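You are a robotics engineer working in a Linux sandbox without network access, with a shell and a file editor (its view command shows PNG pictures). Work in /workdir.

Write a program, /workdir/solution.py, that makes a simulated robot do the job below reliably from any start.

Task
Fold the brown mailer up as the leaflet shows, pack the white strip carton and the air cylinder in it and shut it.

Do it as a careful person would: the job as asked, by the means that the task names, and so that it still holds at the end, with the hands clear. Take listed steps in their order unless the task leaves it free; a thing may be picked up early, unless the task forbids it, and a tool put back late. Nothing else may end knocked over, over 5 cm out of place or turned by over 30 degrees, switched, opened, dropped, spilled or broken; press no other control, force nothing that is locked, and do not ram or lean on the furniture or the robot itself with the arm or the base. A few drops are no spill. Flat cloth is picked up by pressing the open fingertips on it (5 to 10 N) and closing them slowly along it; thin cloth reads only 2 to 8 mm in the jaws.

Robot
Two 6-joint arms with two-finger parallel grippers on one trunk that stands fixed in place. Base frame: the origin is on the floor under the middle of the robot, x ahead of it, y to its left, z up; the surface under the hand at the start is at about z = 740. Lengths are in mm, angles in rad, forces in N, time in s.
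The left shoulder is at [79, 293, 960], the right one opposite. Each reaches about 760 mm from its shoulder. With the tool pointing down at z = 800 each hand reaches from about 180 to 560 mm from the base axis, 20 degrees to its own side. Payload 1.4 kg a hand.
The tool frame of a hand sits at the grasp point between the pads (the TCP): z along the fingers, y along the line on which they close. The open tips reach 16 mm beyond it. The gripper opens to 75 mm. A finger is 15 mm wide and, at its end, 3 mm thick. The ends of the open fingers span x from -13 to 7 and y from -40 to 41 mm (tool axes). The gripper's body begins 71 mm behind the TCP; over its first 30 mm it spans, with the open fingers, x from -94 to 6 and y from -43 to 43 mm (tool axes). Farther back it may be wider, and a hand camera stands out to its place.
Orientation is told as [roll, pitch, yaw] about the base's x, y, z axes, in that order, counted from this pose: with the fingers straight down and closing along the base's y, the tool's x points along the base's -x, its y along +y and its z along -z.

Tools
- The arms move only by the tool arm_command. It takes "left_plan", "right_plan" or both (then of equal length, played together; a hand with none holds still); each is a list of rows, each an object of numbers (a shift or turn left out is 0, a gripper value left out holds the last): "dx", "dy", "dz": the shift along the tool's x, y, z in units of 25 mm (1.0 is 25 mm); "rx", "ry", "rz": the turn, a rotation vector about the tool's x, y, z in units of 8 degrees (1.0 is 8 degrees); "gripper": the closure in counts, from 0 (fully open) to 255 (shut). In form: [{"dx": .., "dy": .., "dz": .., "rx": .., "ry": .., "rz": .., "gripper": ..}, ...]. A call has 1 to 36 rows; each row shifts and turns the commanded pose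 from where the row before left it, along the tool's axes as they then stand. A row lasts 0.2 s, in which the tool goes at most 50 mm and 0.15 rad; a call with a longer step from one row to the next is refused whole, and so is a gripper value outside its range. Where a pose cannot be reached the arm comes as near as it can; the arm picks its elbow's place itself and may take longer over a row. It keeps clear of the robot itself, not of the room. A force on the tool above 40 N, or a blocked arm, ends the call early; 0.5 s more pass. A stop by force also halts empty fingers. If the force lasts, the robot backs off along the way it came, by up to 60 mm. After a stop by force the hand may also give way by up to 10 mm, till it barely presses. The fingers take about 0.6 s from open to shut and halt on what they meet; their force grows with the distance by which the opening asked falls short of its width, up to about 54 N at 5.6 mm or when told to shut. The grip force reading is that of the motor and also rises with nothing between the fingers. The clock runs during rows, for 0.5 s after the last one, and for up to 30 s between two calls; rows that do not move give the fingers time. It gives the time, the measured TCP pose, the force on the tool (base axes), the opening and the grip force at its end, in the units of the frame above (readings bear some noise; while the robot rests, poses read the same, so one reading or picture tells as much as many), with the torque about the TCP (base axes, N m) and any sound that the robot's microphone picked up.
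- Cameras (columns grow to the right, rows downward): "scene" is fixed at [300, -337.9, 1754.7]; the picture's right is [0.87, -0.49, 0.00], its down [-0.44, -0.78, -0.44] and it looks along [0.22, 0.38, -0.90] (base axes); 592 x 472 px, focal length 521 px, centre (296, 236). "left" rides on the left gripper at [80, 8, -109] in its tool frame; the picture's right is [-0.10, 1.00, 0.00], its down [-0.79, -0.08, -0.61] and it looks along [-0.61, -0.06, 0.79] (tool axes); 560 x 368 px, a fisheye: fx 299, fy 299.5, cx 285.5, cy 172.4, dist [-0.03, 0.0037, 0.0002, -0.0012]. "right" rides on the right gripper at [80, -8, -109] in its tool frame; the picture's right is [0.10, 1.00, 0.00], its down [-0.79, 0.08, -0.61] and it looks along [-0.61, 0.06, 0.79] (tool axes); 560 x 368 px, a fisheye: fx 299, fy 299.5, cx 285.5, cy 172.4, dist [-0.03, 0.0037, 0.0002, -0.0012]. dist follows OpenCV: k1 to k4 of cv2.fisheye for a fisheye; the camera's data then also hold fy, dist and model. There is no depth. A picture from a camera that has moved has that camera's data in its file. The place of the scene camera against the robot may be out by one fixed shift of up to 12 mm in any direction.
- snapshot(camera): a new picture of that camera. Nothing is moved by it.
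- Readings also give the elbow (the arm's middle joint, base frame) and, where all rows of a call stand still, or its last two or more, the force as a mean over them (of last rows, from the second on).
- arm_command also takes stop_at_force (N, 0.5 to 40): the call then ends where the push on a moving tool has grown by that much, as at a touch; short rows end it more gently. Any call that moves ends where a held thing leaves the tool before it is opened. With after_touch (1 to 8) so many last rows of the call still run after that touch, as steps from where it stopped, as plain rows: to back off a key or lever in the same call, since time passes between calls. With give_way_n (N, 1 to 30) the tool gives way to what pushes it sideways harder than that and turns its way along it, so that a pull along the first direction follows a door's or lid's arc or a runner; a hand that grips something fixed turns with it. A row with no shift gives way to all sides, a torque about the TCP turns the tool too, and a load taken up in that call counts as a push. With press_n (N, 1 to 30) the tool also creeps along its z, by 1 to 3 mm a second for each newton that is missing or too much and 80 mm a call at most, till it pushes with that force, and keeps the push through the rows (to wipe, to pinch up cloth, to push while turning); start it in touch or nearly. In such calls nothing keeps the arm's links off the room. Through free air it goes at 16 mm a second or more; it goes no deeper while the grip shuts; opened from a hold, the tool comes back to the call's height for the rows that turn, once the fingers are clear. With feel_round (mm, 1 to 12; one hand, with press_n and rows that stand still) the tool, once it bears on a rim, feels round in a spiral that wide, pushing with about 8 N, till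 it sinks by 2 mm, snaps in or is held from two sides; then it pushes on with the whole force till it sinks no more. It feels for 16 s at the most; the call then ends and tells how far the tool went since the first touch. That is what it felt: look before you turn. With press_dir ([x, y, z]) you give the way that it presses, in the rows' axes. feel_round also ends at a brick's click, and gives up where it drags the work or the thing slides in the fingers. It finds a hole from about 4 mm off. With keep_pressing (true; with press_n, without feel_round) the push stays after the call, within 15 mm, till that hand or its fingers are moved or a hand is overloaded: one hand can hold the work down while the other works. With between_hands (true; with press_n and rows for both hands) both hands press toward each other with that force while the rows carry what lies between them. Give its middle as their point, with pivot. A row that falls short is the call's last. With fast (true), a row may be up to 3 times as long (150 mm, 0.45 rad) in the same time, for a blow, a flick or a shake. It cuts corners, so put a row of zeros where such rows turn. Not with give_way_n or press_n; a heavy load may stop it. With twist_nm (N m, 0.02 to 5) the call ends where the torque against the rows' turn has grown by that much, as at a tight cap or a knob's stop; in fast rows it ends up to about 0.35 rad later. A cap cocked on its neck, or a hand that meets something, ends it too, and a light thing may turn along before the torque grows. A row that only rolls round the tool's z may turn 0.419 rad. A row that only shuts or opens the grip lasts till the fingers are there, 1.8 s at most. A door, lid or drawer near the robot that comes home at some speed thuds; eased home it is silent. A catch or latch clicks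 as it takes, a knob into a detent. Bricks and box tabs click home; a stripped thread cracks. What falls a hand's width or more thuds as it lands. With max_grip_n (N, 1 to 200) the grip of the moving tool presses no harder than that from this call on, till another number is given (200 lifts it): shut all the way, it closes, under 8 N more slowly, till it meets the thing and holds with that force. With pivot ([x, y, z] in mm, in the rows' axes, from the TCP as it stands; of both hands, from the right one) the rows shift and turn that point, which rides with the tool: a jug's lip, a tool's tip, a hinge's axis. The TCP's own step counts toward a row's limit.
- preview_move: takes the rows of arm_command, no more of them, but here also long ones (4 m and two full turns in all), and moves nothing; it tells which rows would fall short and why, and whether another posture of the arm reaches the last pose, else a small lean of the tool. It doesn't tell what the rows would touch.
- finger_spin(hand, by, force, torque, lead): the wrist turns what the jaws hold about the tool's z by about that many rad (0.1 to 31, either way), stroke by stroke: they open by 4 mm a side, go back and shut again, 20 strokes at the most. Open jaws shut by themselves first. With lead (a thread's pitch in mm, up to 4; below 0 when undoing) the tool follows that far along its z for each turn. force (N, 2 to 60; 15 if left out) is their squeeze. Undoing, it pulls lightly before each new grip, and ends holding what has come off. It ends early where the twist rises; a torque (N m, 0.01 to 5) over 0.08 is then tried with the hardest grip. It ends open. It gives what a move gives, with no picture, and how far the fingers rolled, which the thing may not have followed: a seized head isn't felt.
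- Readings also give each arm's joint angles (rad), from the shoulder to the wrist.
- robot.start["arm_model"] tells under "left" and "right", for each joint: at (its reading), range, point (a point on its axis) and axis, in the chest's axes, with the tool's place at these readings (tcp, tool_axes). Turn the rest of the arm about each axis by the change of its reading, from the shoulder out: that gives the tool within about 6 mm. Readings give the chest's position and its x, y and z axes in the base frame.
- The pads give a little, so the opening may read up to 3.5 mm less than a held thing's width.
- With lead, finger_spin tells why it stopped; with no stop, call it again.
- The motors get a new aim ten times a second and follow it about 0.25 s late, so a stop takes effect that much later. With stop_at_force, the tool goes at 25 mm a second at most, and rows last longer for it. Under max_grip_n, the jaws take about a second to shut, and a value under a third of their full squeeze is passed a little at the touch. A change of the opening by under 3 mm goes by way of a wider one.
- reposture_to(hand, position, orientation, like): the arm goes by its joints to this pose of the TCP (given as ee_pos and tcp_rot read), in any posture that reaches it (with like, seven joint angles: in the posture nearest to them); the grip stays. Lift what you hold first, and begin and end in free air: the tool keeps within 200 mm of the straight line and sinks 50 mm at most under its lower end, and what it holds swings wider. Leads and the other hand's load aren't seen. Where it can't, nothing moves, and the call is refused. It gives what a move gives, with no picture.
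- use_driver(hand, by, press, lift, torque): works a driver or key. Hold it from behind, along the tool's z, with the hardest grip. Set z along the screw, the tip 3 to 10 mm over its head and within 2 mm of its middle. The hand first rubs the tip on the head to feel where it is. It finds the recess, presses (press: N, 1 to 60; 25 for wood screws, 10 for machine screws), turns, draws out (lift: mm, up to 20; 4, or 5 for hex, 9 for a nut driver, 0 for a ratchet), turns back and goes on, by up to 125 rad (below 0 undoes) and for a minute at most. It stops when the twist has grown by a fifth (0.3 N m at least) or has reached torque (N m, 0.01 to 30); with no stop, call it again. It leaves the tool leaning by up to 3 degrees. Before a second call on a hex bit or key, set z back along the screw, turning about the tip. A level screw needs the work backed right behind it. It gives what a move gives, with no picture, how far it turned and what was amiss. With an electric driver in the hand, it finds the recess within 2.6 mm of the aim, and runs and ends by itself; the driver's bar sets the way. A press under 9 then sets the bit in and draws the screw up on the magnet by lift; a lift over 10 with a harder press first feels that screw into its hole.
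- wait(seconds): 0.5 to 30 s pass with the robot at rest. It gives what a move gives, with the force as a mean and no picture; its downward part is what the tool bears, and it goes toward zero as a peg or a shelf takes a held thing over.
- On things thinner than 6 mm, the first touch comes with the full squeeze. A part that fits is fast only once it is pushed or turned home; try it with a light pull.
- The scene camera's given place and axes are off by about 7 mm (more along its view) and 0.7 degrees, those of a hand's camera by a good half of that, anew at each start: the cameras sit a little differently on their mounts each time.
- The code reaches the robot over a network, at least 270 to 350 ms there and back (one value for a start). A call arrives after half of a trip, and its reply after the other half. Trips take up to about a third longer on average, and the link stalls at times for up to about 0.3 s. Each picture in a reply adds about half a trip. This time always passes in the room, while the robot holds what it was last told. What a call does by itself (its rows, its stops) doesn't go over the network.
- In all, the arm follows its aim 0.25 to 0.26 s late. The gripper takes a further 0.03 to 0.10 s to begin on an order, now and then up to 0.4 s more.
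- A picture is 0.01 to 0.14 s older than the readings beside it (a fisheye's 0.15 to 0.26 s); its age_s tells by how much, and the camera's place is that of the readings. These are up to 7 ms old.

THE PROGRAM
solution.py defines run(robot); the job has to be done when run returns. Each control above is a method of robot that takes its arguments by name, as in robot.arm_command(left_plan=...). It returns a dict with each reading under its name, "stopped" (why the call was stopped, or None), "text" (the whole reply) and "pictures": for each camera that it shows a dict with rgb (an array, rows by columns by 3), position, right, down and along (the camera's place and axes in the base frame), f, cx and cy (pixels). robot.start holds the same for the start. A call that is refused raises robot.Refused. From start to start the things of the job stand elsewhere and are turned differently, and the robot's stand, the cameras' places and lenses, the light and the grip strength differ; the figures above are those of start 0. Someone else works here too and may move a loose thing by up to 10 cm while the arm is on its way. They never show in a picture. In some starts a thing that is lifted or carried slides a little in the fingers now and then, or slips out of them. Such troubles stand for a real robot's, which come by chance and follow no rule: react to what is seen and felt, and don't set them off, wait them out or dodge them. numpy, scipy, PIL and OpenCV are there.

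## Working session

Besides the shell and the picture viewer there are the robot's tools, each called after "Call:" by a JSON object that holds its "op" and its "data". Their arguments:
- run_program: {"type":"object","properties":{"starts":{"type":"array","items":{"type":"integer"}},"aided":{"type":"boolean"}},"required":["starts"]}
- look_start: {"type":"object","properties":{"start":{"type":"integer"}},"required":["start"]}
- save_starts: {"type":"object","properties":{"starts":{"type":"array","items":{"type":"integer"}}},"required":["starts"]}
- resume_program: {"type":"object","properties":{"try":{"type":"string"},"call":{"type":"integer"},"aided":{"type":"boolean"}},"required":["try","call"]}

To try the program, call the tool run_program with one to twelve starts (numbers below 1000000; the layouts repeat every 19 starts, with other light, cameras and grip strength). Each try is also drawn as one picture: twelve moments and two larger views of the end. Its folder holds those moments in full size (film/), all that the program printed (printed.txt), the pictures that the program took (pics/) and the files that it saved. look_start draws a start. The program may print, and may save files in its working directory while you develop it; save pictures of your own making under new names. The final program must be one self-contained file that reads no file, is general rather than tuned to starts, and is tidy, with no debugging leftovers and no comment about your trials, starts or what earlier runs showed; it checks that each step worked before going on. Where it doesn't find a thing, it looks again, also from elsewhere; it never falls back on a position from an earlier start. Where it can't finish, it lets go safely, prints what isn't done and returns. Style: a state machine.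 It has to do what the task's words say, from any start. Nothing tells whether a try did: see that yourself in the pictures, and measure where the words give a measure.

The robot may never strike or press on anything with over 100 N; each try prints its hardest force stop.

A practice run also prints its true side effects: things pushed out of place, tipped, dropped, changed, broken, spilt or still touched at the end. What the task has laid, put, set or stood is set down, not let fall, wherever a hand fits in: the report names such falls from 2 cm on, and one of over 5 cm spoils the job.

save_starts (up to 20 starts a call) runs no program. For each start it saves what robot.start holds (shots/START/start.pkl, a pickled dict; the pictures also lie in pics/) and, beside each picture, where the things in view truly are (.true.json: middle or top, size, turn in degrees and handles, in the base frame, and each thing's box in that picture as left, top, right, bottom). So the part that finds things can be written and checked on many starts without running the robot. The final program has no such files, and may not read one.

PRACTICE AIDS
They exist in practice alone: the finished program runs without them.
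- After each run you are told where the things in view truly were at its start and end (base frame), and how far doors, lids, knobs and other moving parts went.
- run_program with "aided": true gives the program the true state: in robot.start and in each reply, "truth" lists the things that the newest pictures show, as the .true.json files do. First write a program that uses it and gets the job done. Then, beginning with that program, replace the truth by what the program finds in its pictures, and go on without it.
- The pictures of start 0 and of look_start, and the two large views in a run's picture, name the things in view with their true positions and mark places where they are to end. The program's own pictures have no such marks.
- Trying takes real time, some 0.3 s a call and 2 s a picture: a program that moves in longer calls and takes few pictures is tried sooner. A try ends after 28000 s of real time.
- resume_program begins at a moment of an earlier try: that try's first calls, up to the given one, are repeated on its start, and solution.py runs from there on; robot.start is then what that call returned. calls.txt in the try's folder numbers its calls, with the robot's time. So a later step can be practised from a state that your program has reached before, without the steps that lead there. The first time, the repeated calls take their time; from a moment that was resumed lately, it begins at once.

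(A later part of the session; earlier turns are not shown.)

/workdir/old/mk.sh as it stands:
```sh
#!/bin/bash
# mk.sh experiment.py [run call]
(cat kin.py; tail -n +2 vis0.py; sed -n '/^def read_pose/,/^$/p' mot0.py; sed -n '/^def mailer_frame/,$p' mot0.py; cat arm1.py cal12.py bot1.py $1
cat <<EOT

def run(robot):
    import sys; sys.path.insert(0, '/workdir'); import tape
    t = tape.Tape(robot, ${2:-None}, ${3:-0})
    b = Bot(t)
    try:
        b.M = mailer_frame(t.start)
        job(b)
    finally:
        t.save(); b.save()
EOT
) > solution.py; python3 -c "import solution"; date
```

View /workdir/runs/050_start12/film.png

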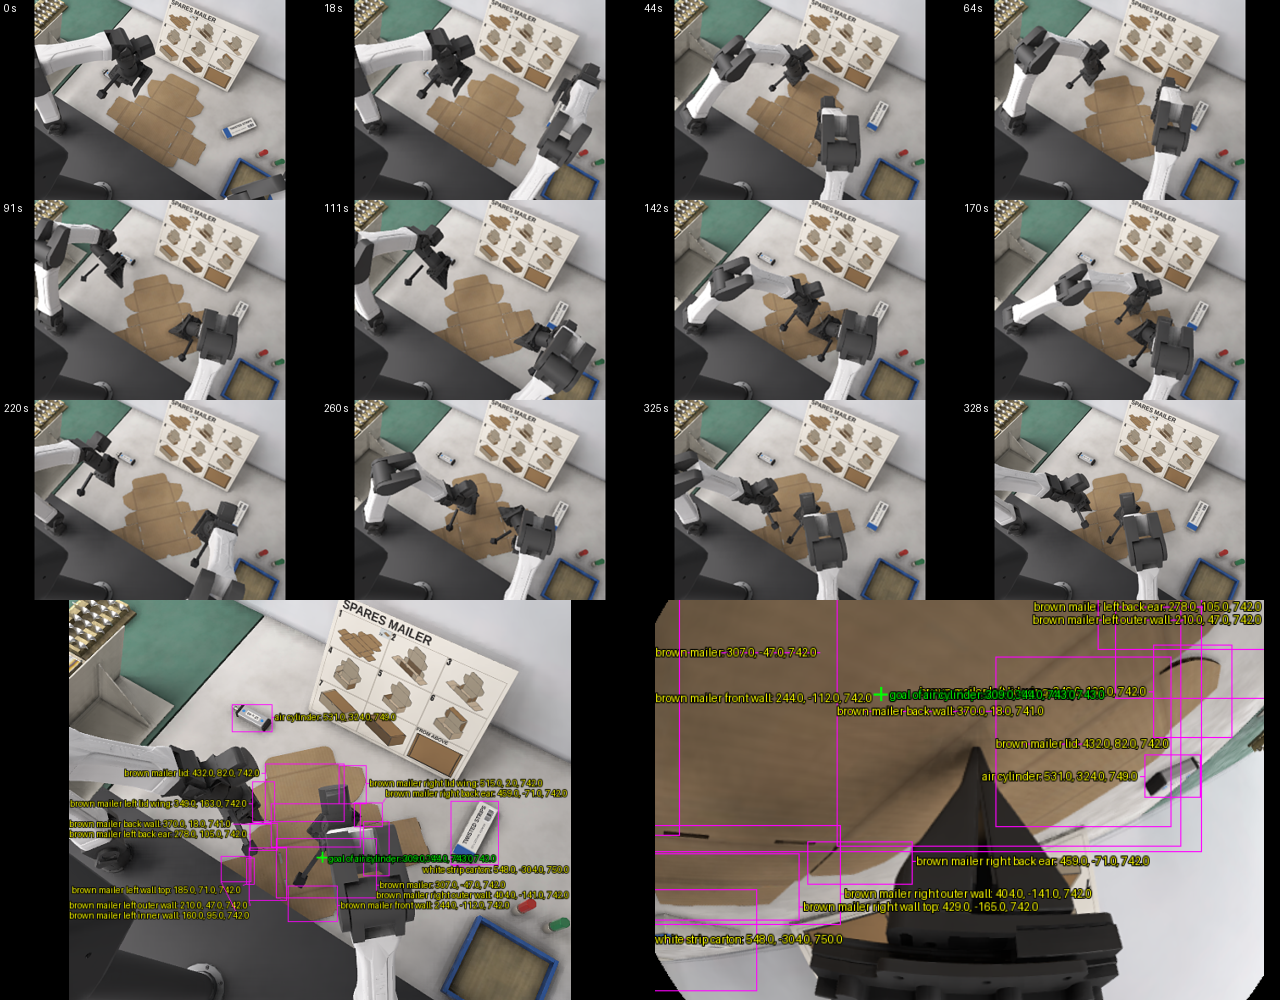

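```bash
cd /workdir; cut -c1-140 runs/049_start12/printed.txt | sed -n '27,60p'; sed -n '1,45p' runs/050_start12/calls.txt | tr '\n' ';'; echo; sed -n '1,45p' runs/049_start12/calls.txt | tr '\n' ';'; grep -n "FIRST" src/dev.py
```

```text
22 true_see:1 #3 scene
   see M(295,-13,2.0)
== 22 turn_blank t=38
23 drag:16 l(185,115,13)d(-0,2,1)F(1,-1,1)w0 r(0,-135,13)d(0,-3,3)F(2,0,-0)w0 M(295,-13,1.8)
24 drag:17 l(185,115,3)d(0,1,1)F(4,-2,5)w0 r(0,-135,3)d(2,-2,-1)F(-0,1,4)w0 M(295,-13,1.6)
25 drag:18 l(54,191,3)d(4,-2,0)F(3,-2,5)w0 r(129,-111,3)d(9,6,-0)F(2,0,4)w0 M(315,-23,39.5 t0 z1)
26 drag:19 l(54,191,48)d(-3,1,-1)F(1,-1,-1)w0 r(129,-111,48)d(-3,-0,-4)F(-0,-0,-0)w0 M(315,-23,39.3 t0 z1)
27 true_see:1 #4 scene
   see M(315,-23,39.3)
== 27 turn_blank t=50
28 drag:16 l(265,-0,13)d(-1,-1,2)F(0,-1,1)w0 r(-90,-127,13)d(1,1,6)F(0,1,1)w0 M(315,-23,39.4 t0 z1)
29 drag:17 l(265,-0,3)d(-3,-0,1)F(2,-2,3)w0 r(-90,-127,3)d(3,1,-1)F(0,-1,3)w0 M(314,-23,39.5 t0 z1)
30 drag:18 l(139,179,3)d(-2,-1,0)F(3,-2,4)w0 r(60,-190,3)d(10,1,0)F(-2,2,2)w0 M(322,-42,80.5 t0 z1)
31 drag:19 l(139,179,48)d(-3,1,-2)F(2,-2,-2)w0 r(60,-190,48)d(-3,1,-5)F(-1,1,-1)w0 M(324,-42,80.5 t0 z1)
32 true_see:1 #5 scene M(323,-42,80.6 t0 z1)
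   see M(323,-42,80.6)
== 32 turn_blank t=62
33 drag:16 l(265,0,13)d(-2,-1,1)F(-0,-0,2)w0 r(-90,-127,13)d(1,-0,5)F(0,-2,1)w0
34 drag:17 l(265,0,3)d(-1,-1,-0)F(1,-1,4)w0 r(-90,-127,3)d(1,-2,-1)F(0,-0,4)w0
35 drag:18 l(249,29,3)d(-2,1,0)F(1,-2,4)w0 r(-76,-163,3)d(-0,2,-1)F(-2,5,5)w0 M(336,-53,89.5 t0 z1)
36 drag:19 l(249,29,48)d(-1,1,-3)F(-0,-1,-0)w0 r(-76,-163,48)d(-0,3,-4)F(-3,5,-0)w0 M(337,-53,90.0)
37 true_see:1 #6 scene
   see M(337,-53,90.0)
== 37 turn_blank t=71
38 anchor:6 left(-1.5,-0.5,-3.0) t=72.3
39 anchor:6 right(-2.0,0.5,-3.3) t=73.4
== 39 crease_back t=73
40 crease_ba:2 l(300,0,90)d(1,1,-3)F(-1,3,-2)w0
41 pin_from_:2 r(-20,15,17)d(0,0,1)F(-0,0,0)w0
42 pin_from_:3 r(-20,15,3)d(-3,1,-4)F(-3,2,19)w0
43 take_edge:10 l(304,0,14)d(0,-2,3)F(-0,1,1)w0
44 take_edge:11 l(293,0,0)d(-3,-3,1)F(7,-2,6)w0
45 take_edge:12 l(290,0,32)d(2,-4,-2)F(2,1,0)w0 M(337,-53,89.8) B=4 flap=1 lid=4
46 take_edge:14 l(229,0,139)d(9,-1,-7)F(3,-2,-0)w0 B=17 flap=6 lid=24
1 0.2 s snapshot;2 3.5 s arm_command;3 3.8 s snapshot;4 6.0 s arm_command;5 8.7 s arm_command;6 10.0 s arm_command;7 12.1 s arm_command;8 13.2 s arm_command;9 14.7 s arm_command;10 16.1 s arm_command;11 18.2 s arm_command;12 21.9 s arm_command;13 22.2 s snapshot;14 24.7 s arm_command;15 28.0 s arm_command;16 29.3 s arm_command;17 31.0 s arm_command;18 32.1 s arm_command;19 33.5 s arm_command;20 35.0 s arm_command;21 37.1 s arm_command;22 37.3 s snapshot;23 41.8 s arm_command;24 43.5 s arm_command;25 47.0 s arm_command;26 49.2 s arm_command;27 49.3 s snapshot;28 51.9 s arm_command;29 53.6 s arm_command;30 58.7 s arm_command;31 60.7 s arm_command;32 61.0 s snapshot;33 62.7 s arm_command;34 64.5 s arm_command;35 66.9 s arm_command;36 69.0 s arm_command;37 69.3 s snapshot;38 70.6 s reposture_to;39 71.7 s reposture_to;40 73.4 s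 arm_command;41 76.3 s arm_command;42 78.5 s arm_command;43 79.9 s arm_command;44 82.1 s arm_command;45 86.6 s arm_command;
1 0.2 s snapshot;2 3.5 s arm_command;3 3.8 s snapshot;4 6.0 s arm_command;5 8.9 s arm_command;6 10.2 s arm_command;7 12.3 s arm_command;8 13.6 s arm_command;9 15.0 s arm_command;10 16.5 s arm_command;11 18.6 s arm_command;12 22.4 s arm_command;13 22.7 s snapshot;14 25.2 s arm_command;15 28.6 s arm_command;16 29.9 s arm_command;17 31.6 s arm_command;18 33.0 s arm_command;19 34.5 s arm_command;20 35.9 s arm_command;21 38.0 s arm_command;22 38.3 s snapshot;23 42.8 s arm_command;24 44.5 s arm_command;25 48.2 s arm_command;26 50.4 s arm_command;27 50.7 s snapshot;28 53.3 s arm_command;29 55.0 s arm_command;30 60.1 s arm_command;31 62.2 s arm_command;32 62.6 s snapshot;33 64.3 s arm_command;34 66.0 s arm_command;35 68.5 s arm_command;36 70.8 s arm_command;37 71.2 s snapshot;38 72.3 s reposture_to;39 73.4 s reposture_to;40 75.0 s arm_command;41 78.0 s arm_command;42 80.2 s arm_command;43 81.7 s arm_command;44 83.8 s arm_command;45 88.5 s arm_command;70:        job.__dict__.update(saved['job']); state = FIRST or saved['state']
73:        job = Job(spy); spy.job = job; state = FIRST or 'survey'
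```

```bash
cd /workdir; ls; cat mk.sh; wc -l src/*.py; cat src/a_geo.py src/c_box.py
```

```text
__pycache__
arm1.py
bot1.py
box.py
cal12.py
edit.py
geo.py
kin.py
lib0.py
mk.sh
mont.py
mot0.py
old
p1.py
p2.py
p3.py
ph.py
pics
plan.py
runs
shots
solution.py
src
start0
tape.py
vis0.py
#!/bin/bash
# mk.sh FIRST LAST [run call]   (- for none)
q() { [ "$1" = "-" ] && echo None || echo "'$1'"; }
(cat src/[a-y]_*.py; cat cal12.py; cat src/dev.py; [ -f src/over.py ] && cat src/over.py
echo "FIRST=$(q $1); LAST=$(q $2); RESUME=${3:+($3,$4)}${3:+ or }None") > solution.py; python3 -c "import solution"; date
  137 src/a_geo.py
  276 src/b_arm.py
   35 src/c_box.py
   94 src/dev.py
  421 src/e_job.py
  963 total
import math
import re

import cv2
import numpy as np
from scipy import ndimage
from scipy.optimize import least_squares

HANDS = ('left', 'right')
OTHER = {'left': 'right', 'right': 'left'}
SIGN = {'left': 1, 'right': -1}
TABLE = 740.0


class Trouble(Exception):
    """A step did not work."""


# ---------------------------------------------------------------- geometry

DOWN = np.diag([-1.0, 1.0, -1.0])


def sind(deg):
    return math.sin(math.radians(deg))


def cosd(deg):
    return math.cos(math.radians(deg))


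def wrap(deg, period=360):
    return (deg + period / 2) % period - period / 2


def unit(v):
    v = np.asarray(v, float)
    return v / np.linalg.norm(v)


def rot(v):
    return cv2.Rodrigues(np.asarray(v, float).reshape(3, 1))[0]


def rotvec(R):
    w = np.array([R[2, 1] - R[1, 2], R[0, 2] - R[2, 0], R[1, 0] - R[0, 1]]) / 2
    s, c = np.linalg.norm(w), (np.trace(R) - 1) / 2
    if s < 1e-6:
        return w if c > 0 else cv2.Rodrigues(np.ascontiguousarray(R))[0].ravel()
    return w * math.atan2(s, c) / s


def rx(deg):
    return rot([math.radians(deg), 0, 0])


def ry(deg):
    return rot([0, math.radians(deg), 0])


def rz(deg):
    return rot([0, 0, math.radians(deg)])


def pose(p=(0, 0, 0), R=None):
    T = np.eye(4)
    T[:3, 3] = p
    if R is not None:
        T[:3, :3] = R
    return T


def on_table(x, y, yaw):
    return pose((x, y, TABLE), rz(yaw))


def yaw_of(T):
    return math.degrees(math.atan2(T[1, 0], T[0, 0]))


def inv(T):
    return pose(-T[:3, :3].T @ T[:3, 3], T[:3, :3].T)


def apply(T, P):
    return np.asarray(P, float) @ T[:3, :3].T + T[:3, 3]


def twist(v):
    return pose(v[:3], rot(v[3:6]))


def about(point, axis, deg):
    p = np.asarray(point, float)
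    R = rot(math.radians(deg) * unit(axis))
    return pose(p - R @ p, R)


def blend(A, B, s):
    return pose(A[:3, 3] + s * (B[:3, 3] - A[:3, 3]), A[:3, :3] @ rot(s * rotvec(A[:3, :3].T @ B[:3, :3])))


def gap(A, B):
    return np.linalg.norm(A[:3, 3] - B[:3, 3]), np.linalg.norm(rotvec(A[:3, :3].T @ B[:3, :3]))


def aim(heading=0, tilt=0, roll=0):
    """A hand's orientation: turned by heading, the fingers swung forward by tilt and to the left by roll."""
    return rz(heading) @ ry(-tilt) @ rx(roll) @ DOWN


def lean(deg, heading=0, tilt=0, back=0):
    """The same, with the hand then leant back toward -x and out toward +y."""
    return rx(-deg) @ ry(-back) @ aim(heading, tilt)


def lens(picture, P):
    """Pixels of points given in the camera's own axes."""
    x, y, z = P[..., 0], P[..., 1], P[..., 2]
    if picture.get('model') == 'fisheye':
        r = np.hypot(x, y)
        a, k = np.arctan2(r, z), picture['dist']
        s = a * (1 + a * a * (k[0] + a * a * (k[1] + a * a * (k[2] + a * a * k[3])))) / np.maximum(r, 1e-9)
        return np.stack([picture['cx'] + picture['f'] * x * s, picture['cy'] + picture['fy'] * y * s], -1)
    return np.stack([picture['cx'] + picture['f'] * x / z, picture['cy'] + picture['f'] * y / z], -1)


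def cam_pose(picture):
    u, _, vt = np.linalg.svd(np.array([picture['right'], picture['down'], picture['along']]).T)
    return pose(picture['position'], u @ vt)


def read_pose(reading, hand):
    a = reading[hand + '_tcp_rot']
    return pose(reading[hand + '_ee_pos'], rot([0, 0, a[2]]) @ rot([0, a[1], 0]) @ rot([a[0], 0, 0]) @ DOWN)


# ---------------------------------------------------------------- the mailer

# The mailer in its own frame: origin under the middle of the base, x toward the lid, y to the left.
CARD = 2.6
ITEMS = {'carton': (150, 45, 20), 'cylinder': (113, 32, 19)}
ITEM_HAND = {'carton': 'right', 'cylinder': 'left'}
def mirrored(points):
    return [(x, -y) for x, y in reversed(points)]
def band(x0, x1, y):
    return [(x0, -y), (x1, -y), (x1, y), (x0, y)]
def make_panels():
    """name: (parent, a point of the crease, its axis, outline), all as the blank lies flat."""
    P = {'base': (None, (0, 0), (0, 0), band(-59, 59, 103.4)),
         'front': ('base', (-59, 0), (0, 1), band(-121.5, -59, 100)),
         'back': ('base', (59, 0), (0, -1), band(59, 122, 100)),
         'lid': ('back', (122, 0), (0, -1), band(122, 237, 92)),
         'flap': ('lid', (237, 0), (0, -1), [(237, -88), (275, -88), (288, -83), (293, -70), (293, 70), (288, 83), (275, 88), (237, 88)])}
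    ear = [(62, 100), (119, 100), (119, 132), (106, 155), (65, 155), (62, 152)]
    left = {'front ear': ('front', 100, [(-x, y) for x, y in reversed(ear)]),
            'back ear': ('back', 100, ear),
            'outer': ('base', 103.4, [(-59, 103.4), (59, 103.4), (59, 166.4), (-59, 166.4)]),
            'top': ('{} outer', 166.4, [(-54, 166.4), (54, 166.4), (54, 173.2), (-54, 173.2)]),
            'inner': ('{} top', 173.2, [(-54, 173.2), (54, 173.2), (54, 234.7), (-54, 234.7)]),
            'wing': ('lid', 92, [(126, 92), (229, 92), (211, 145), (174, 145), (156, 135), (140, 122), (129, 106)])}
    for side, s in (('left', 1), ('right', -1)):
        for name, (parent, y, outline) in left.items():
            P[f'{side} {name}'] = (parent.format(side), (0, s * y), (s, 0), outline if s > 0 else mirrored(outline))
    return P
PANELS = make_panels()
def panel_poses(angles):
    T = {'base': np.eye(4)}
    for name, (parent, point, axis, _) in PANELS.items():
        if parent:
            T[name] = T[parent] @ about((*point, CARD / 2), (*axis, 0), angles.get(name, 0))
    return T
```

```bash
cd /workdir; cat src/b_arm.py
```

```text
# ---------------------------------------------------------------- the arms

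JOINTS = [0, 1, 3, 4, 5, 6]
TIP = np.array([0, 0, 16.0])
OPEN = 75.0
EASY_JOINTS = np.array([0, .5, 1.5, 1.1, 1.57, 0])
HAND_CORNERS = [(x, y, z) for x, ys, z in ((96, 18, -117), (-94, 44, -56), (6, 44, -82), (-45, 30, -190)) for y in (ys, -ys)]
SHOULDERS = 172                # how far forward the robot's shoulder beam comes, with a margin
GIVE = 1 / np.array([80, 80, 80, 10, 10, 10.0]) + [.001, .001, .001, .009, .009, .009]    # rad per N m
LINK_WEIGHTS = np.array([1.47, .98, .47, .4, .7])[:, None] * [0, 0, -9.81e-3]
# An arm's errors: joint offsets, the camera's mount, the arm's mount and the sag of each joint.
ERROR_MEAN = np.r_[np.zeros(18), np.radians([0, .07, .05, .4, 0, 0])]
ERROR_SIGMA = np.r_[.02, .02, .02, .08, .04, .08, 3, 3, 7, .006, .006, .006, 20, 20, 10, .012, .012, .003,
                    np.radians([.01, .04, .06, .15, .15, .1])]


class Chain:
    """Kinematics of one arm, in the base frame."""

    def __init__(self, model, chest):
        self.q0 = np.array(model['at'])[JOINTS]
        self.lo, self.hi = np.array(model['range'])[JOINTS].T
        self.points = np.array(model['point'])[JOINTS] + chest
        self.axes = np.array([unit(model['axis'][j]) for j in JOINTS])
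        u, _, vt = np.linalg.svd(np.array(model['tool_axes']).T)
        self.tool = pose(np.array(model['tcp']) + chest, u @ vt)

    def frames(self, q):
        R, t = np.eye(3), np.zeros(3)
        points, axes = [], []
        for p, a, d in zip(self.points, self.axes, q - self.q0):
            points.append(R @ p + t)
            axes.append(R @ a)
            S = rot(a * d)
            t = t + R @ (p - S @ p)
            R = R @ S
        return pose(t, R) @ self.tool, np.array(points), np.array(axes)

    def fk(self, q):
        return self.frames(q)[0]

    def ik(self, T, at, q, lo, hi):
        """Joint angles for a pose, and what is left over (mm, rad). At a joint's end the point `at` counts most."""
        q, goal = np.clip(q, lo, hi), apply(T, at)
        for _ in range(40):
            F, points, axes = self.frames(q)
            P = apply(F, at)
            e = np.r_[goal - P, 40 * rotvec(T[:3, :3] @ F[:3, :3].T)]
            J = np.vstack([np.cross(axes, P - points).T, 40 * axes.T])
            for _ in range(3):
                d = np.linalg.solve(J.T @ J + 10 * np.eye(6), J.T @ e)
                stuck = (q <= lo) & (d < 0) | (q >= hi) & (d > 0)
                if not stuck.any():
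                    break
                J[:, stuck] = 0
            if np.abs(d).max() < 5e-5:
                break
            q = np.clip(q + d * min(1.0, 0.3 / np.abs(d).max()), lo, hi)
        return q, (np.linalg.norm(e[:3]), np.linalg.norm(e[3:]) / 40)


class Model:
    """Where a hand and its camera truly are for given joint readings."""

    def __init__(self, start, hand):
        self.chain = Chain(start['arm_model'][hand], np.array(start['chest position']))
        self.lens = inv(read_pose(start, hand)) @ cam_pose(start['pictures'][hand])
        self.root = pose(self.chain.points[0])
        self.error = ERROR_MEAN.copy()

    def load(self, q):
        F, points, axes = self.chain.frames(q)
        centres = np.vstack([(points[1:5] + points[2:6]) / 2, apply(F, [-35, 0, -85])])
        return np.array([np.cross(centres[max(j - 1, 0):] - points[j], LINK_WEIGHTS[max(j - 1, 0):]).sum(0) @ axes[j]
                         for j in range(6)])

    def mount(self, e):
        return self.root @ twist(e[12:18]) @ inv(self.root)

    def tool(self, q, e=None, load=None):
        e = self.error if e is None else e
        load = self.load(q) if load is None else load
        return self.mount(e) @ self.chain.fk(q + e[:6] + e[18:] * load)

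    def camera(self, e=None):
        return self.lens @ twist((self.error if e is None else e)[6:12])

    def solve(self, way, q):
        """Joint readings that truly bring the hand to the way, and by how much they miss it (mm, rad)."""
        c, e = self.chain, self.error
        shift = e[:6] + e[18:] * self.load(q)
        q, miss = c.ik(inv(self.mount(e)) @ way.T, way.at, q + shift, c.lo + shift + .03, c.hi + shift - .03)
        return q - e[:6] - e[18:] * self.load(q - shift), miss

    def command(self, way, q):
        """The pose to ask for so that the soft arm comes to the way and pushes there as it says."""
        q, miss = self.solve(way, q)
        F, points, axes = self.chain.frames(q)
        torque = np.cross(axes, apply(F, way.at) - points) @ way.push / 1000
        return q, self.chain.fk(q + torque * GIVE), miss


class Way:
    """A hand's pose, told by the place P of its point `at`, with the push of that point and the jaws' width."""

    def __init__(self, P, R, at=TIP, push=(0, 0, 0), width=None):
        self.P, self.at, self.push = (np.array(v, float) for v in (P, at, push))
        self.R, self.width = R, width

    @property
    def T(self):
        return pose(self.P - self.R @ self.at, self.R)

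    def but(self, **changes):
        return Way(**{**self.__dict__, **changes})

    def shifted(self, x=0, y=0, z=0):
        return self.but(P=self.P + (x, y, z))

    def moved(self, X):
        return Way(apply(X, self.P), X[:3, :3] @ self.R, self.at, X[:3, :3] @ self.push, self.width)

    def sided(self, hand):
        """The way itself for the left hand, its mirror image for the right."""
        S = np.diag([1.0, SIGN[hand], 1])
        return Way(S @ self.P, S @ self.R @ S, S @ self.at, S @ self.push, self.width)

    def toward(self, other, s):
        at = self.at + s * (other.at - self.at)
        a, b = apply(self.T, at), apply(other.T, at)
        return Way(a + s * (b - a), self.R @ rot(s * rotvec(self.R.T @ other.R)), at,
                   self.push + s * (other.push - self.push), other.width)


class Arms:
    """Moves the hands through ways given in the base frame."""

    def __init__(self, robot):
        self.robot, self.reading = robot, robot.start
        self.model = {h: Model(robot.start, h) for h in HANDS}
        self.way, self.q, self.asked = {}, {}, {}
        for h in HANDS:
            self.sync(h)

    def joints(self, hand):
        return np.array(self.reading[hand + '_joint angles'])[JOINTS]

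    def tool(self, hand):
        return self.model[hand].tool(self.joints(hand))

    def width(self, hand):
        return self.reading[hand + '_width']

    def lag(self, hand):
        """How far the hand's point is from where it was sent."""
        way = self.way[hand]
        return way.P - apply(self.tool(hand), way.at)

    def sync(self, hand):
        T = self.tool(hand)
        self.way[hand], self.q[hand] = Way(apply(T, TIP), T[:3, :3]), self.joints(hand)
        self.asked[hand] = read_pose(self.reading, hand)

    def span(self, hand, P):
        """The distance of points from the arm's upright first axis."""
        return np.linalg.norm((P - self.model[hand].root[:3, 3])[..., :2], axis=-1)

    def stance(self, hand, P, heading=None):
        """A hand's easy orientation at P: upright when near, leaning toward its shoulder when far."""
        out = P - self.model[hand].root[:3, 3]
        bearing = math.degrees(math.atan2(out[1], out[0]))
        tilt = np.clip((self.span(hand, P) - 410) / 4, 0, 50)
        return rz(bearing) @ ry(-tilt) @ aim(-bearing / 2 if heading is None else heading - bearing)

    def reaches(self, hand, way):
        """Whether the hand gets there with some travel left in each joint, and clear of the robot's shoulders."""
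        model = self.model[hand]
        q, miss = model.solve(way, EASY_JOINTS)
        spare = np.minimum(q - model.chain.lo, model.chain.hi - q).min()
        return miss[0] < 1 and miss[1] < .01 and spare > .12 and apply(way.T, HAND_CORNERS)[:, 0].min() > SHOULDERS

    def rows(self, paths, step, turn):
        """For each hand the (way, joints, pose to ask for) of every row; the hands take each leg together."""
        rows = {h: [(self.way[h], self.q[h], self.asked[h])] for h in paths}
        for k in range(max(map(len, paths.values()))):
            legs = {h: (rows[h][-1][0], path[min(k, len(path) - 1)]) for h, path in paths.items()}
            count = 1
            for h, (a, b) in legs.items():
                far, angle = gap(rows[h][-1][2], self.model[h].command(b, rows[h][-1][1])[1])
                count = max(count, np.linalg.norm(apply(a.T, b.at) - b.P) / step, gap(a.T, b.T)[1] / turn,
                            far / 42, angle / .13, np.linalg.norm(a.push - b.push) / 4)
            count = math.ceil(count - 1e-6)
            for i in range(count):
                ends, parts = {}, 1
                for h, (a, b) in legs.items():
                    way = a.toward(b, (i + 1) / count)
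                    q, asked, miss = self.model[h].command(way, rows[h][-1][1])
                    self.missed(h, miss)
                    far, angle = gap(rows[h][-1][2], asked)
                    ends[h], parts = (way, q, rows[h][-1][2], asked), max(parts, int(max(far / 49, angle / .148)) + 1)
                for h, (way, q, before, asked) in ends.items():
                    rows[h] += [(way, q, blend(before, asked, (j + 1) / parts)) for j in range(parts)]
        return {h: r[1:] for h, r in rows.items()}

    def missed(self, hand, miss):
        if miss[0] > 15 or miss[1] > .5:
            raise Trouble(f'a pose is out of the {hand} arm\'s reach')

    def go(self, paths, step=35, turn=0.12, rest=0, retries=2, **options):
        rows = {h: r + r[-1:] * rest for h, r in self.rows(paths, step, turn).items()}
        while all(rows.values()):
            before = {h: [self.asked[h]] + [row[2] for row in r] for h, r in rows.items()}
            self.reading = self.robot.arm_command(**{h + '_plan': [self.row(h, *row) for row in r[:36]] for h, r in rows.items()}, **options)
            if self.reading['stopped']:
                return self.resume(rows, step, turn, retries, options)
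            done = 36
            for key, text in self.reading.items():
                if 'out of reach' in key:
                    done = self.fell_short(key.split()[0], text, before)
            rows = {h: r[done:] for h, r in rows.items()}

    def fell_short(self, hand, text, asked):
        """A row that fell short ends its call. A little is let pass; gives the number of rows that ran."""
        done = int(re.search(r'row (\d+)', text)[1])
        short = [float(v) for v in re.search(r'short by ([\d.]+) mm and ([\d.]+)', text).groups()]
        self.asked.update({h: poses[done] for h, poses in asked.items()})
        row = gap(asked[hand][done - 1], asked[hand][done])
        self.asked[hand] = blend(asked[hand][done], asked[hand][done - 1], min(1, max(short[0] / (row[0] + 1), short[1] / (row[1] + .02))))
        if short[0] > 25 or short[1] > .2:
            for h in asked:
                self.sync(h)
            raise Trouble(f'a pose is out of the {hand} arm\'s reach ({text})')
        return done

    def resume(self, rows, step, turn, retries, options):
        """After a stop. If the hand that pins the work was jolted and has let up, it presses again and the move goes on."""
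        why = self.reading['stopped']
        pressing = {h: way for h, way in self.way.items() if h not in rows and f'({h} hand)' in why and way.push[2] < -10}
        for h in (*rows, *pressing):
            self.sync(h)
        number = re.search(r'row (\d+)', why)
        if not (pressing and number and retries):
            raise Trouble(f'a move was cut short ({why})')
        self.go({h: [way.but(push=(0, 0, 0)), way] for h, way in pressing.items()}, step=6, retries=0)
        self.go({h: [row[0] for row in r[max(int(number[1]) - 3, 0):]] for h, r in rows.items()}, step, turn, 0, retries - 1, **options)

    def travel(self, hand, way):
        """Goes straight to a way, turning the hand the way round that its wrist allows."""
        model, here = self.model[hand], self.way[hand].but(push=(0, 0, 0))
        roll = model.solve(way, EASY_JOINTS)[0][5] - self.q[hand][5]
        half = here.toward(way, .5)
        options = [half, half.but(R=half.R @ rz(180))]
        self.go({hand: [min(options, key=lambda w: abs(model.solve(w, self.q[hand])[0][5] - self.q[hand][5] - roll / 2)), way]})

    def row(self, hand, way, q, asked):
        D = inv(self.asked[hand]) @ asked
        v = np.r_[D[:3, 3] / 25, rotvec(D[:3, :3]) / math.radians(8)]
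        row = dict(zip(('dx', 'dy', 'dz', 'rx', 'ry', 'rz'), v.round(5).tolist()))
        if way.width is not None:
            row['gripper'] = round(255 * (1 - way.width / OPEN))
        self.way[hand], self.q[hand], self.asked[hand] = way, q, asked
        return row

    def anchor(self):
        """Sets the commanded poses anew, as they creep over many relative steps. The hands must be in free air."""
        for h in HANDS:
            R = self.asked[h][:3, :3] @ DOWN
            angles = [math.atan2(R[2, 1], R[2, 2]), -math.asin(R[2, 0]), math.atan2(R[1, 0], R[0, 0])]
            try:
                self.reading = self.robot.reposture_to(hand=h, position=self.asked[h][:3, 3].tolist(), orientation=angles,
                                                       like=self.reading[h + '_joint angles'])
            except self.robot.Refused:
                pass

    def wait(self, seconds):
        self.reading = self.robot.wait(seconds=seconds)
```

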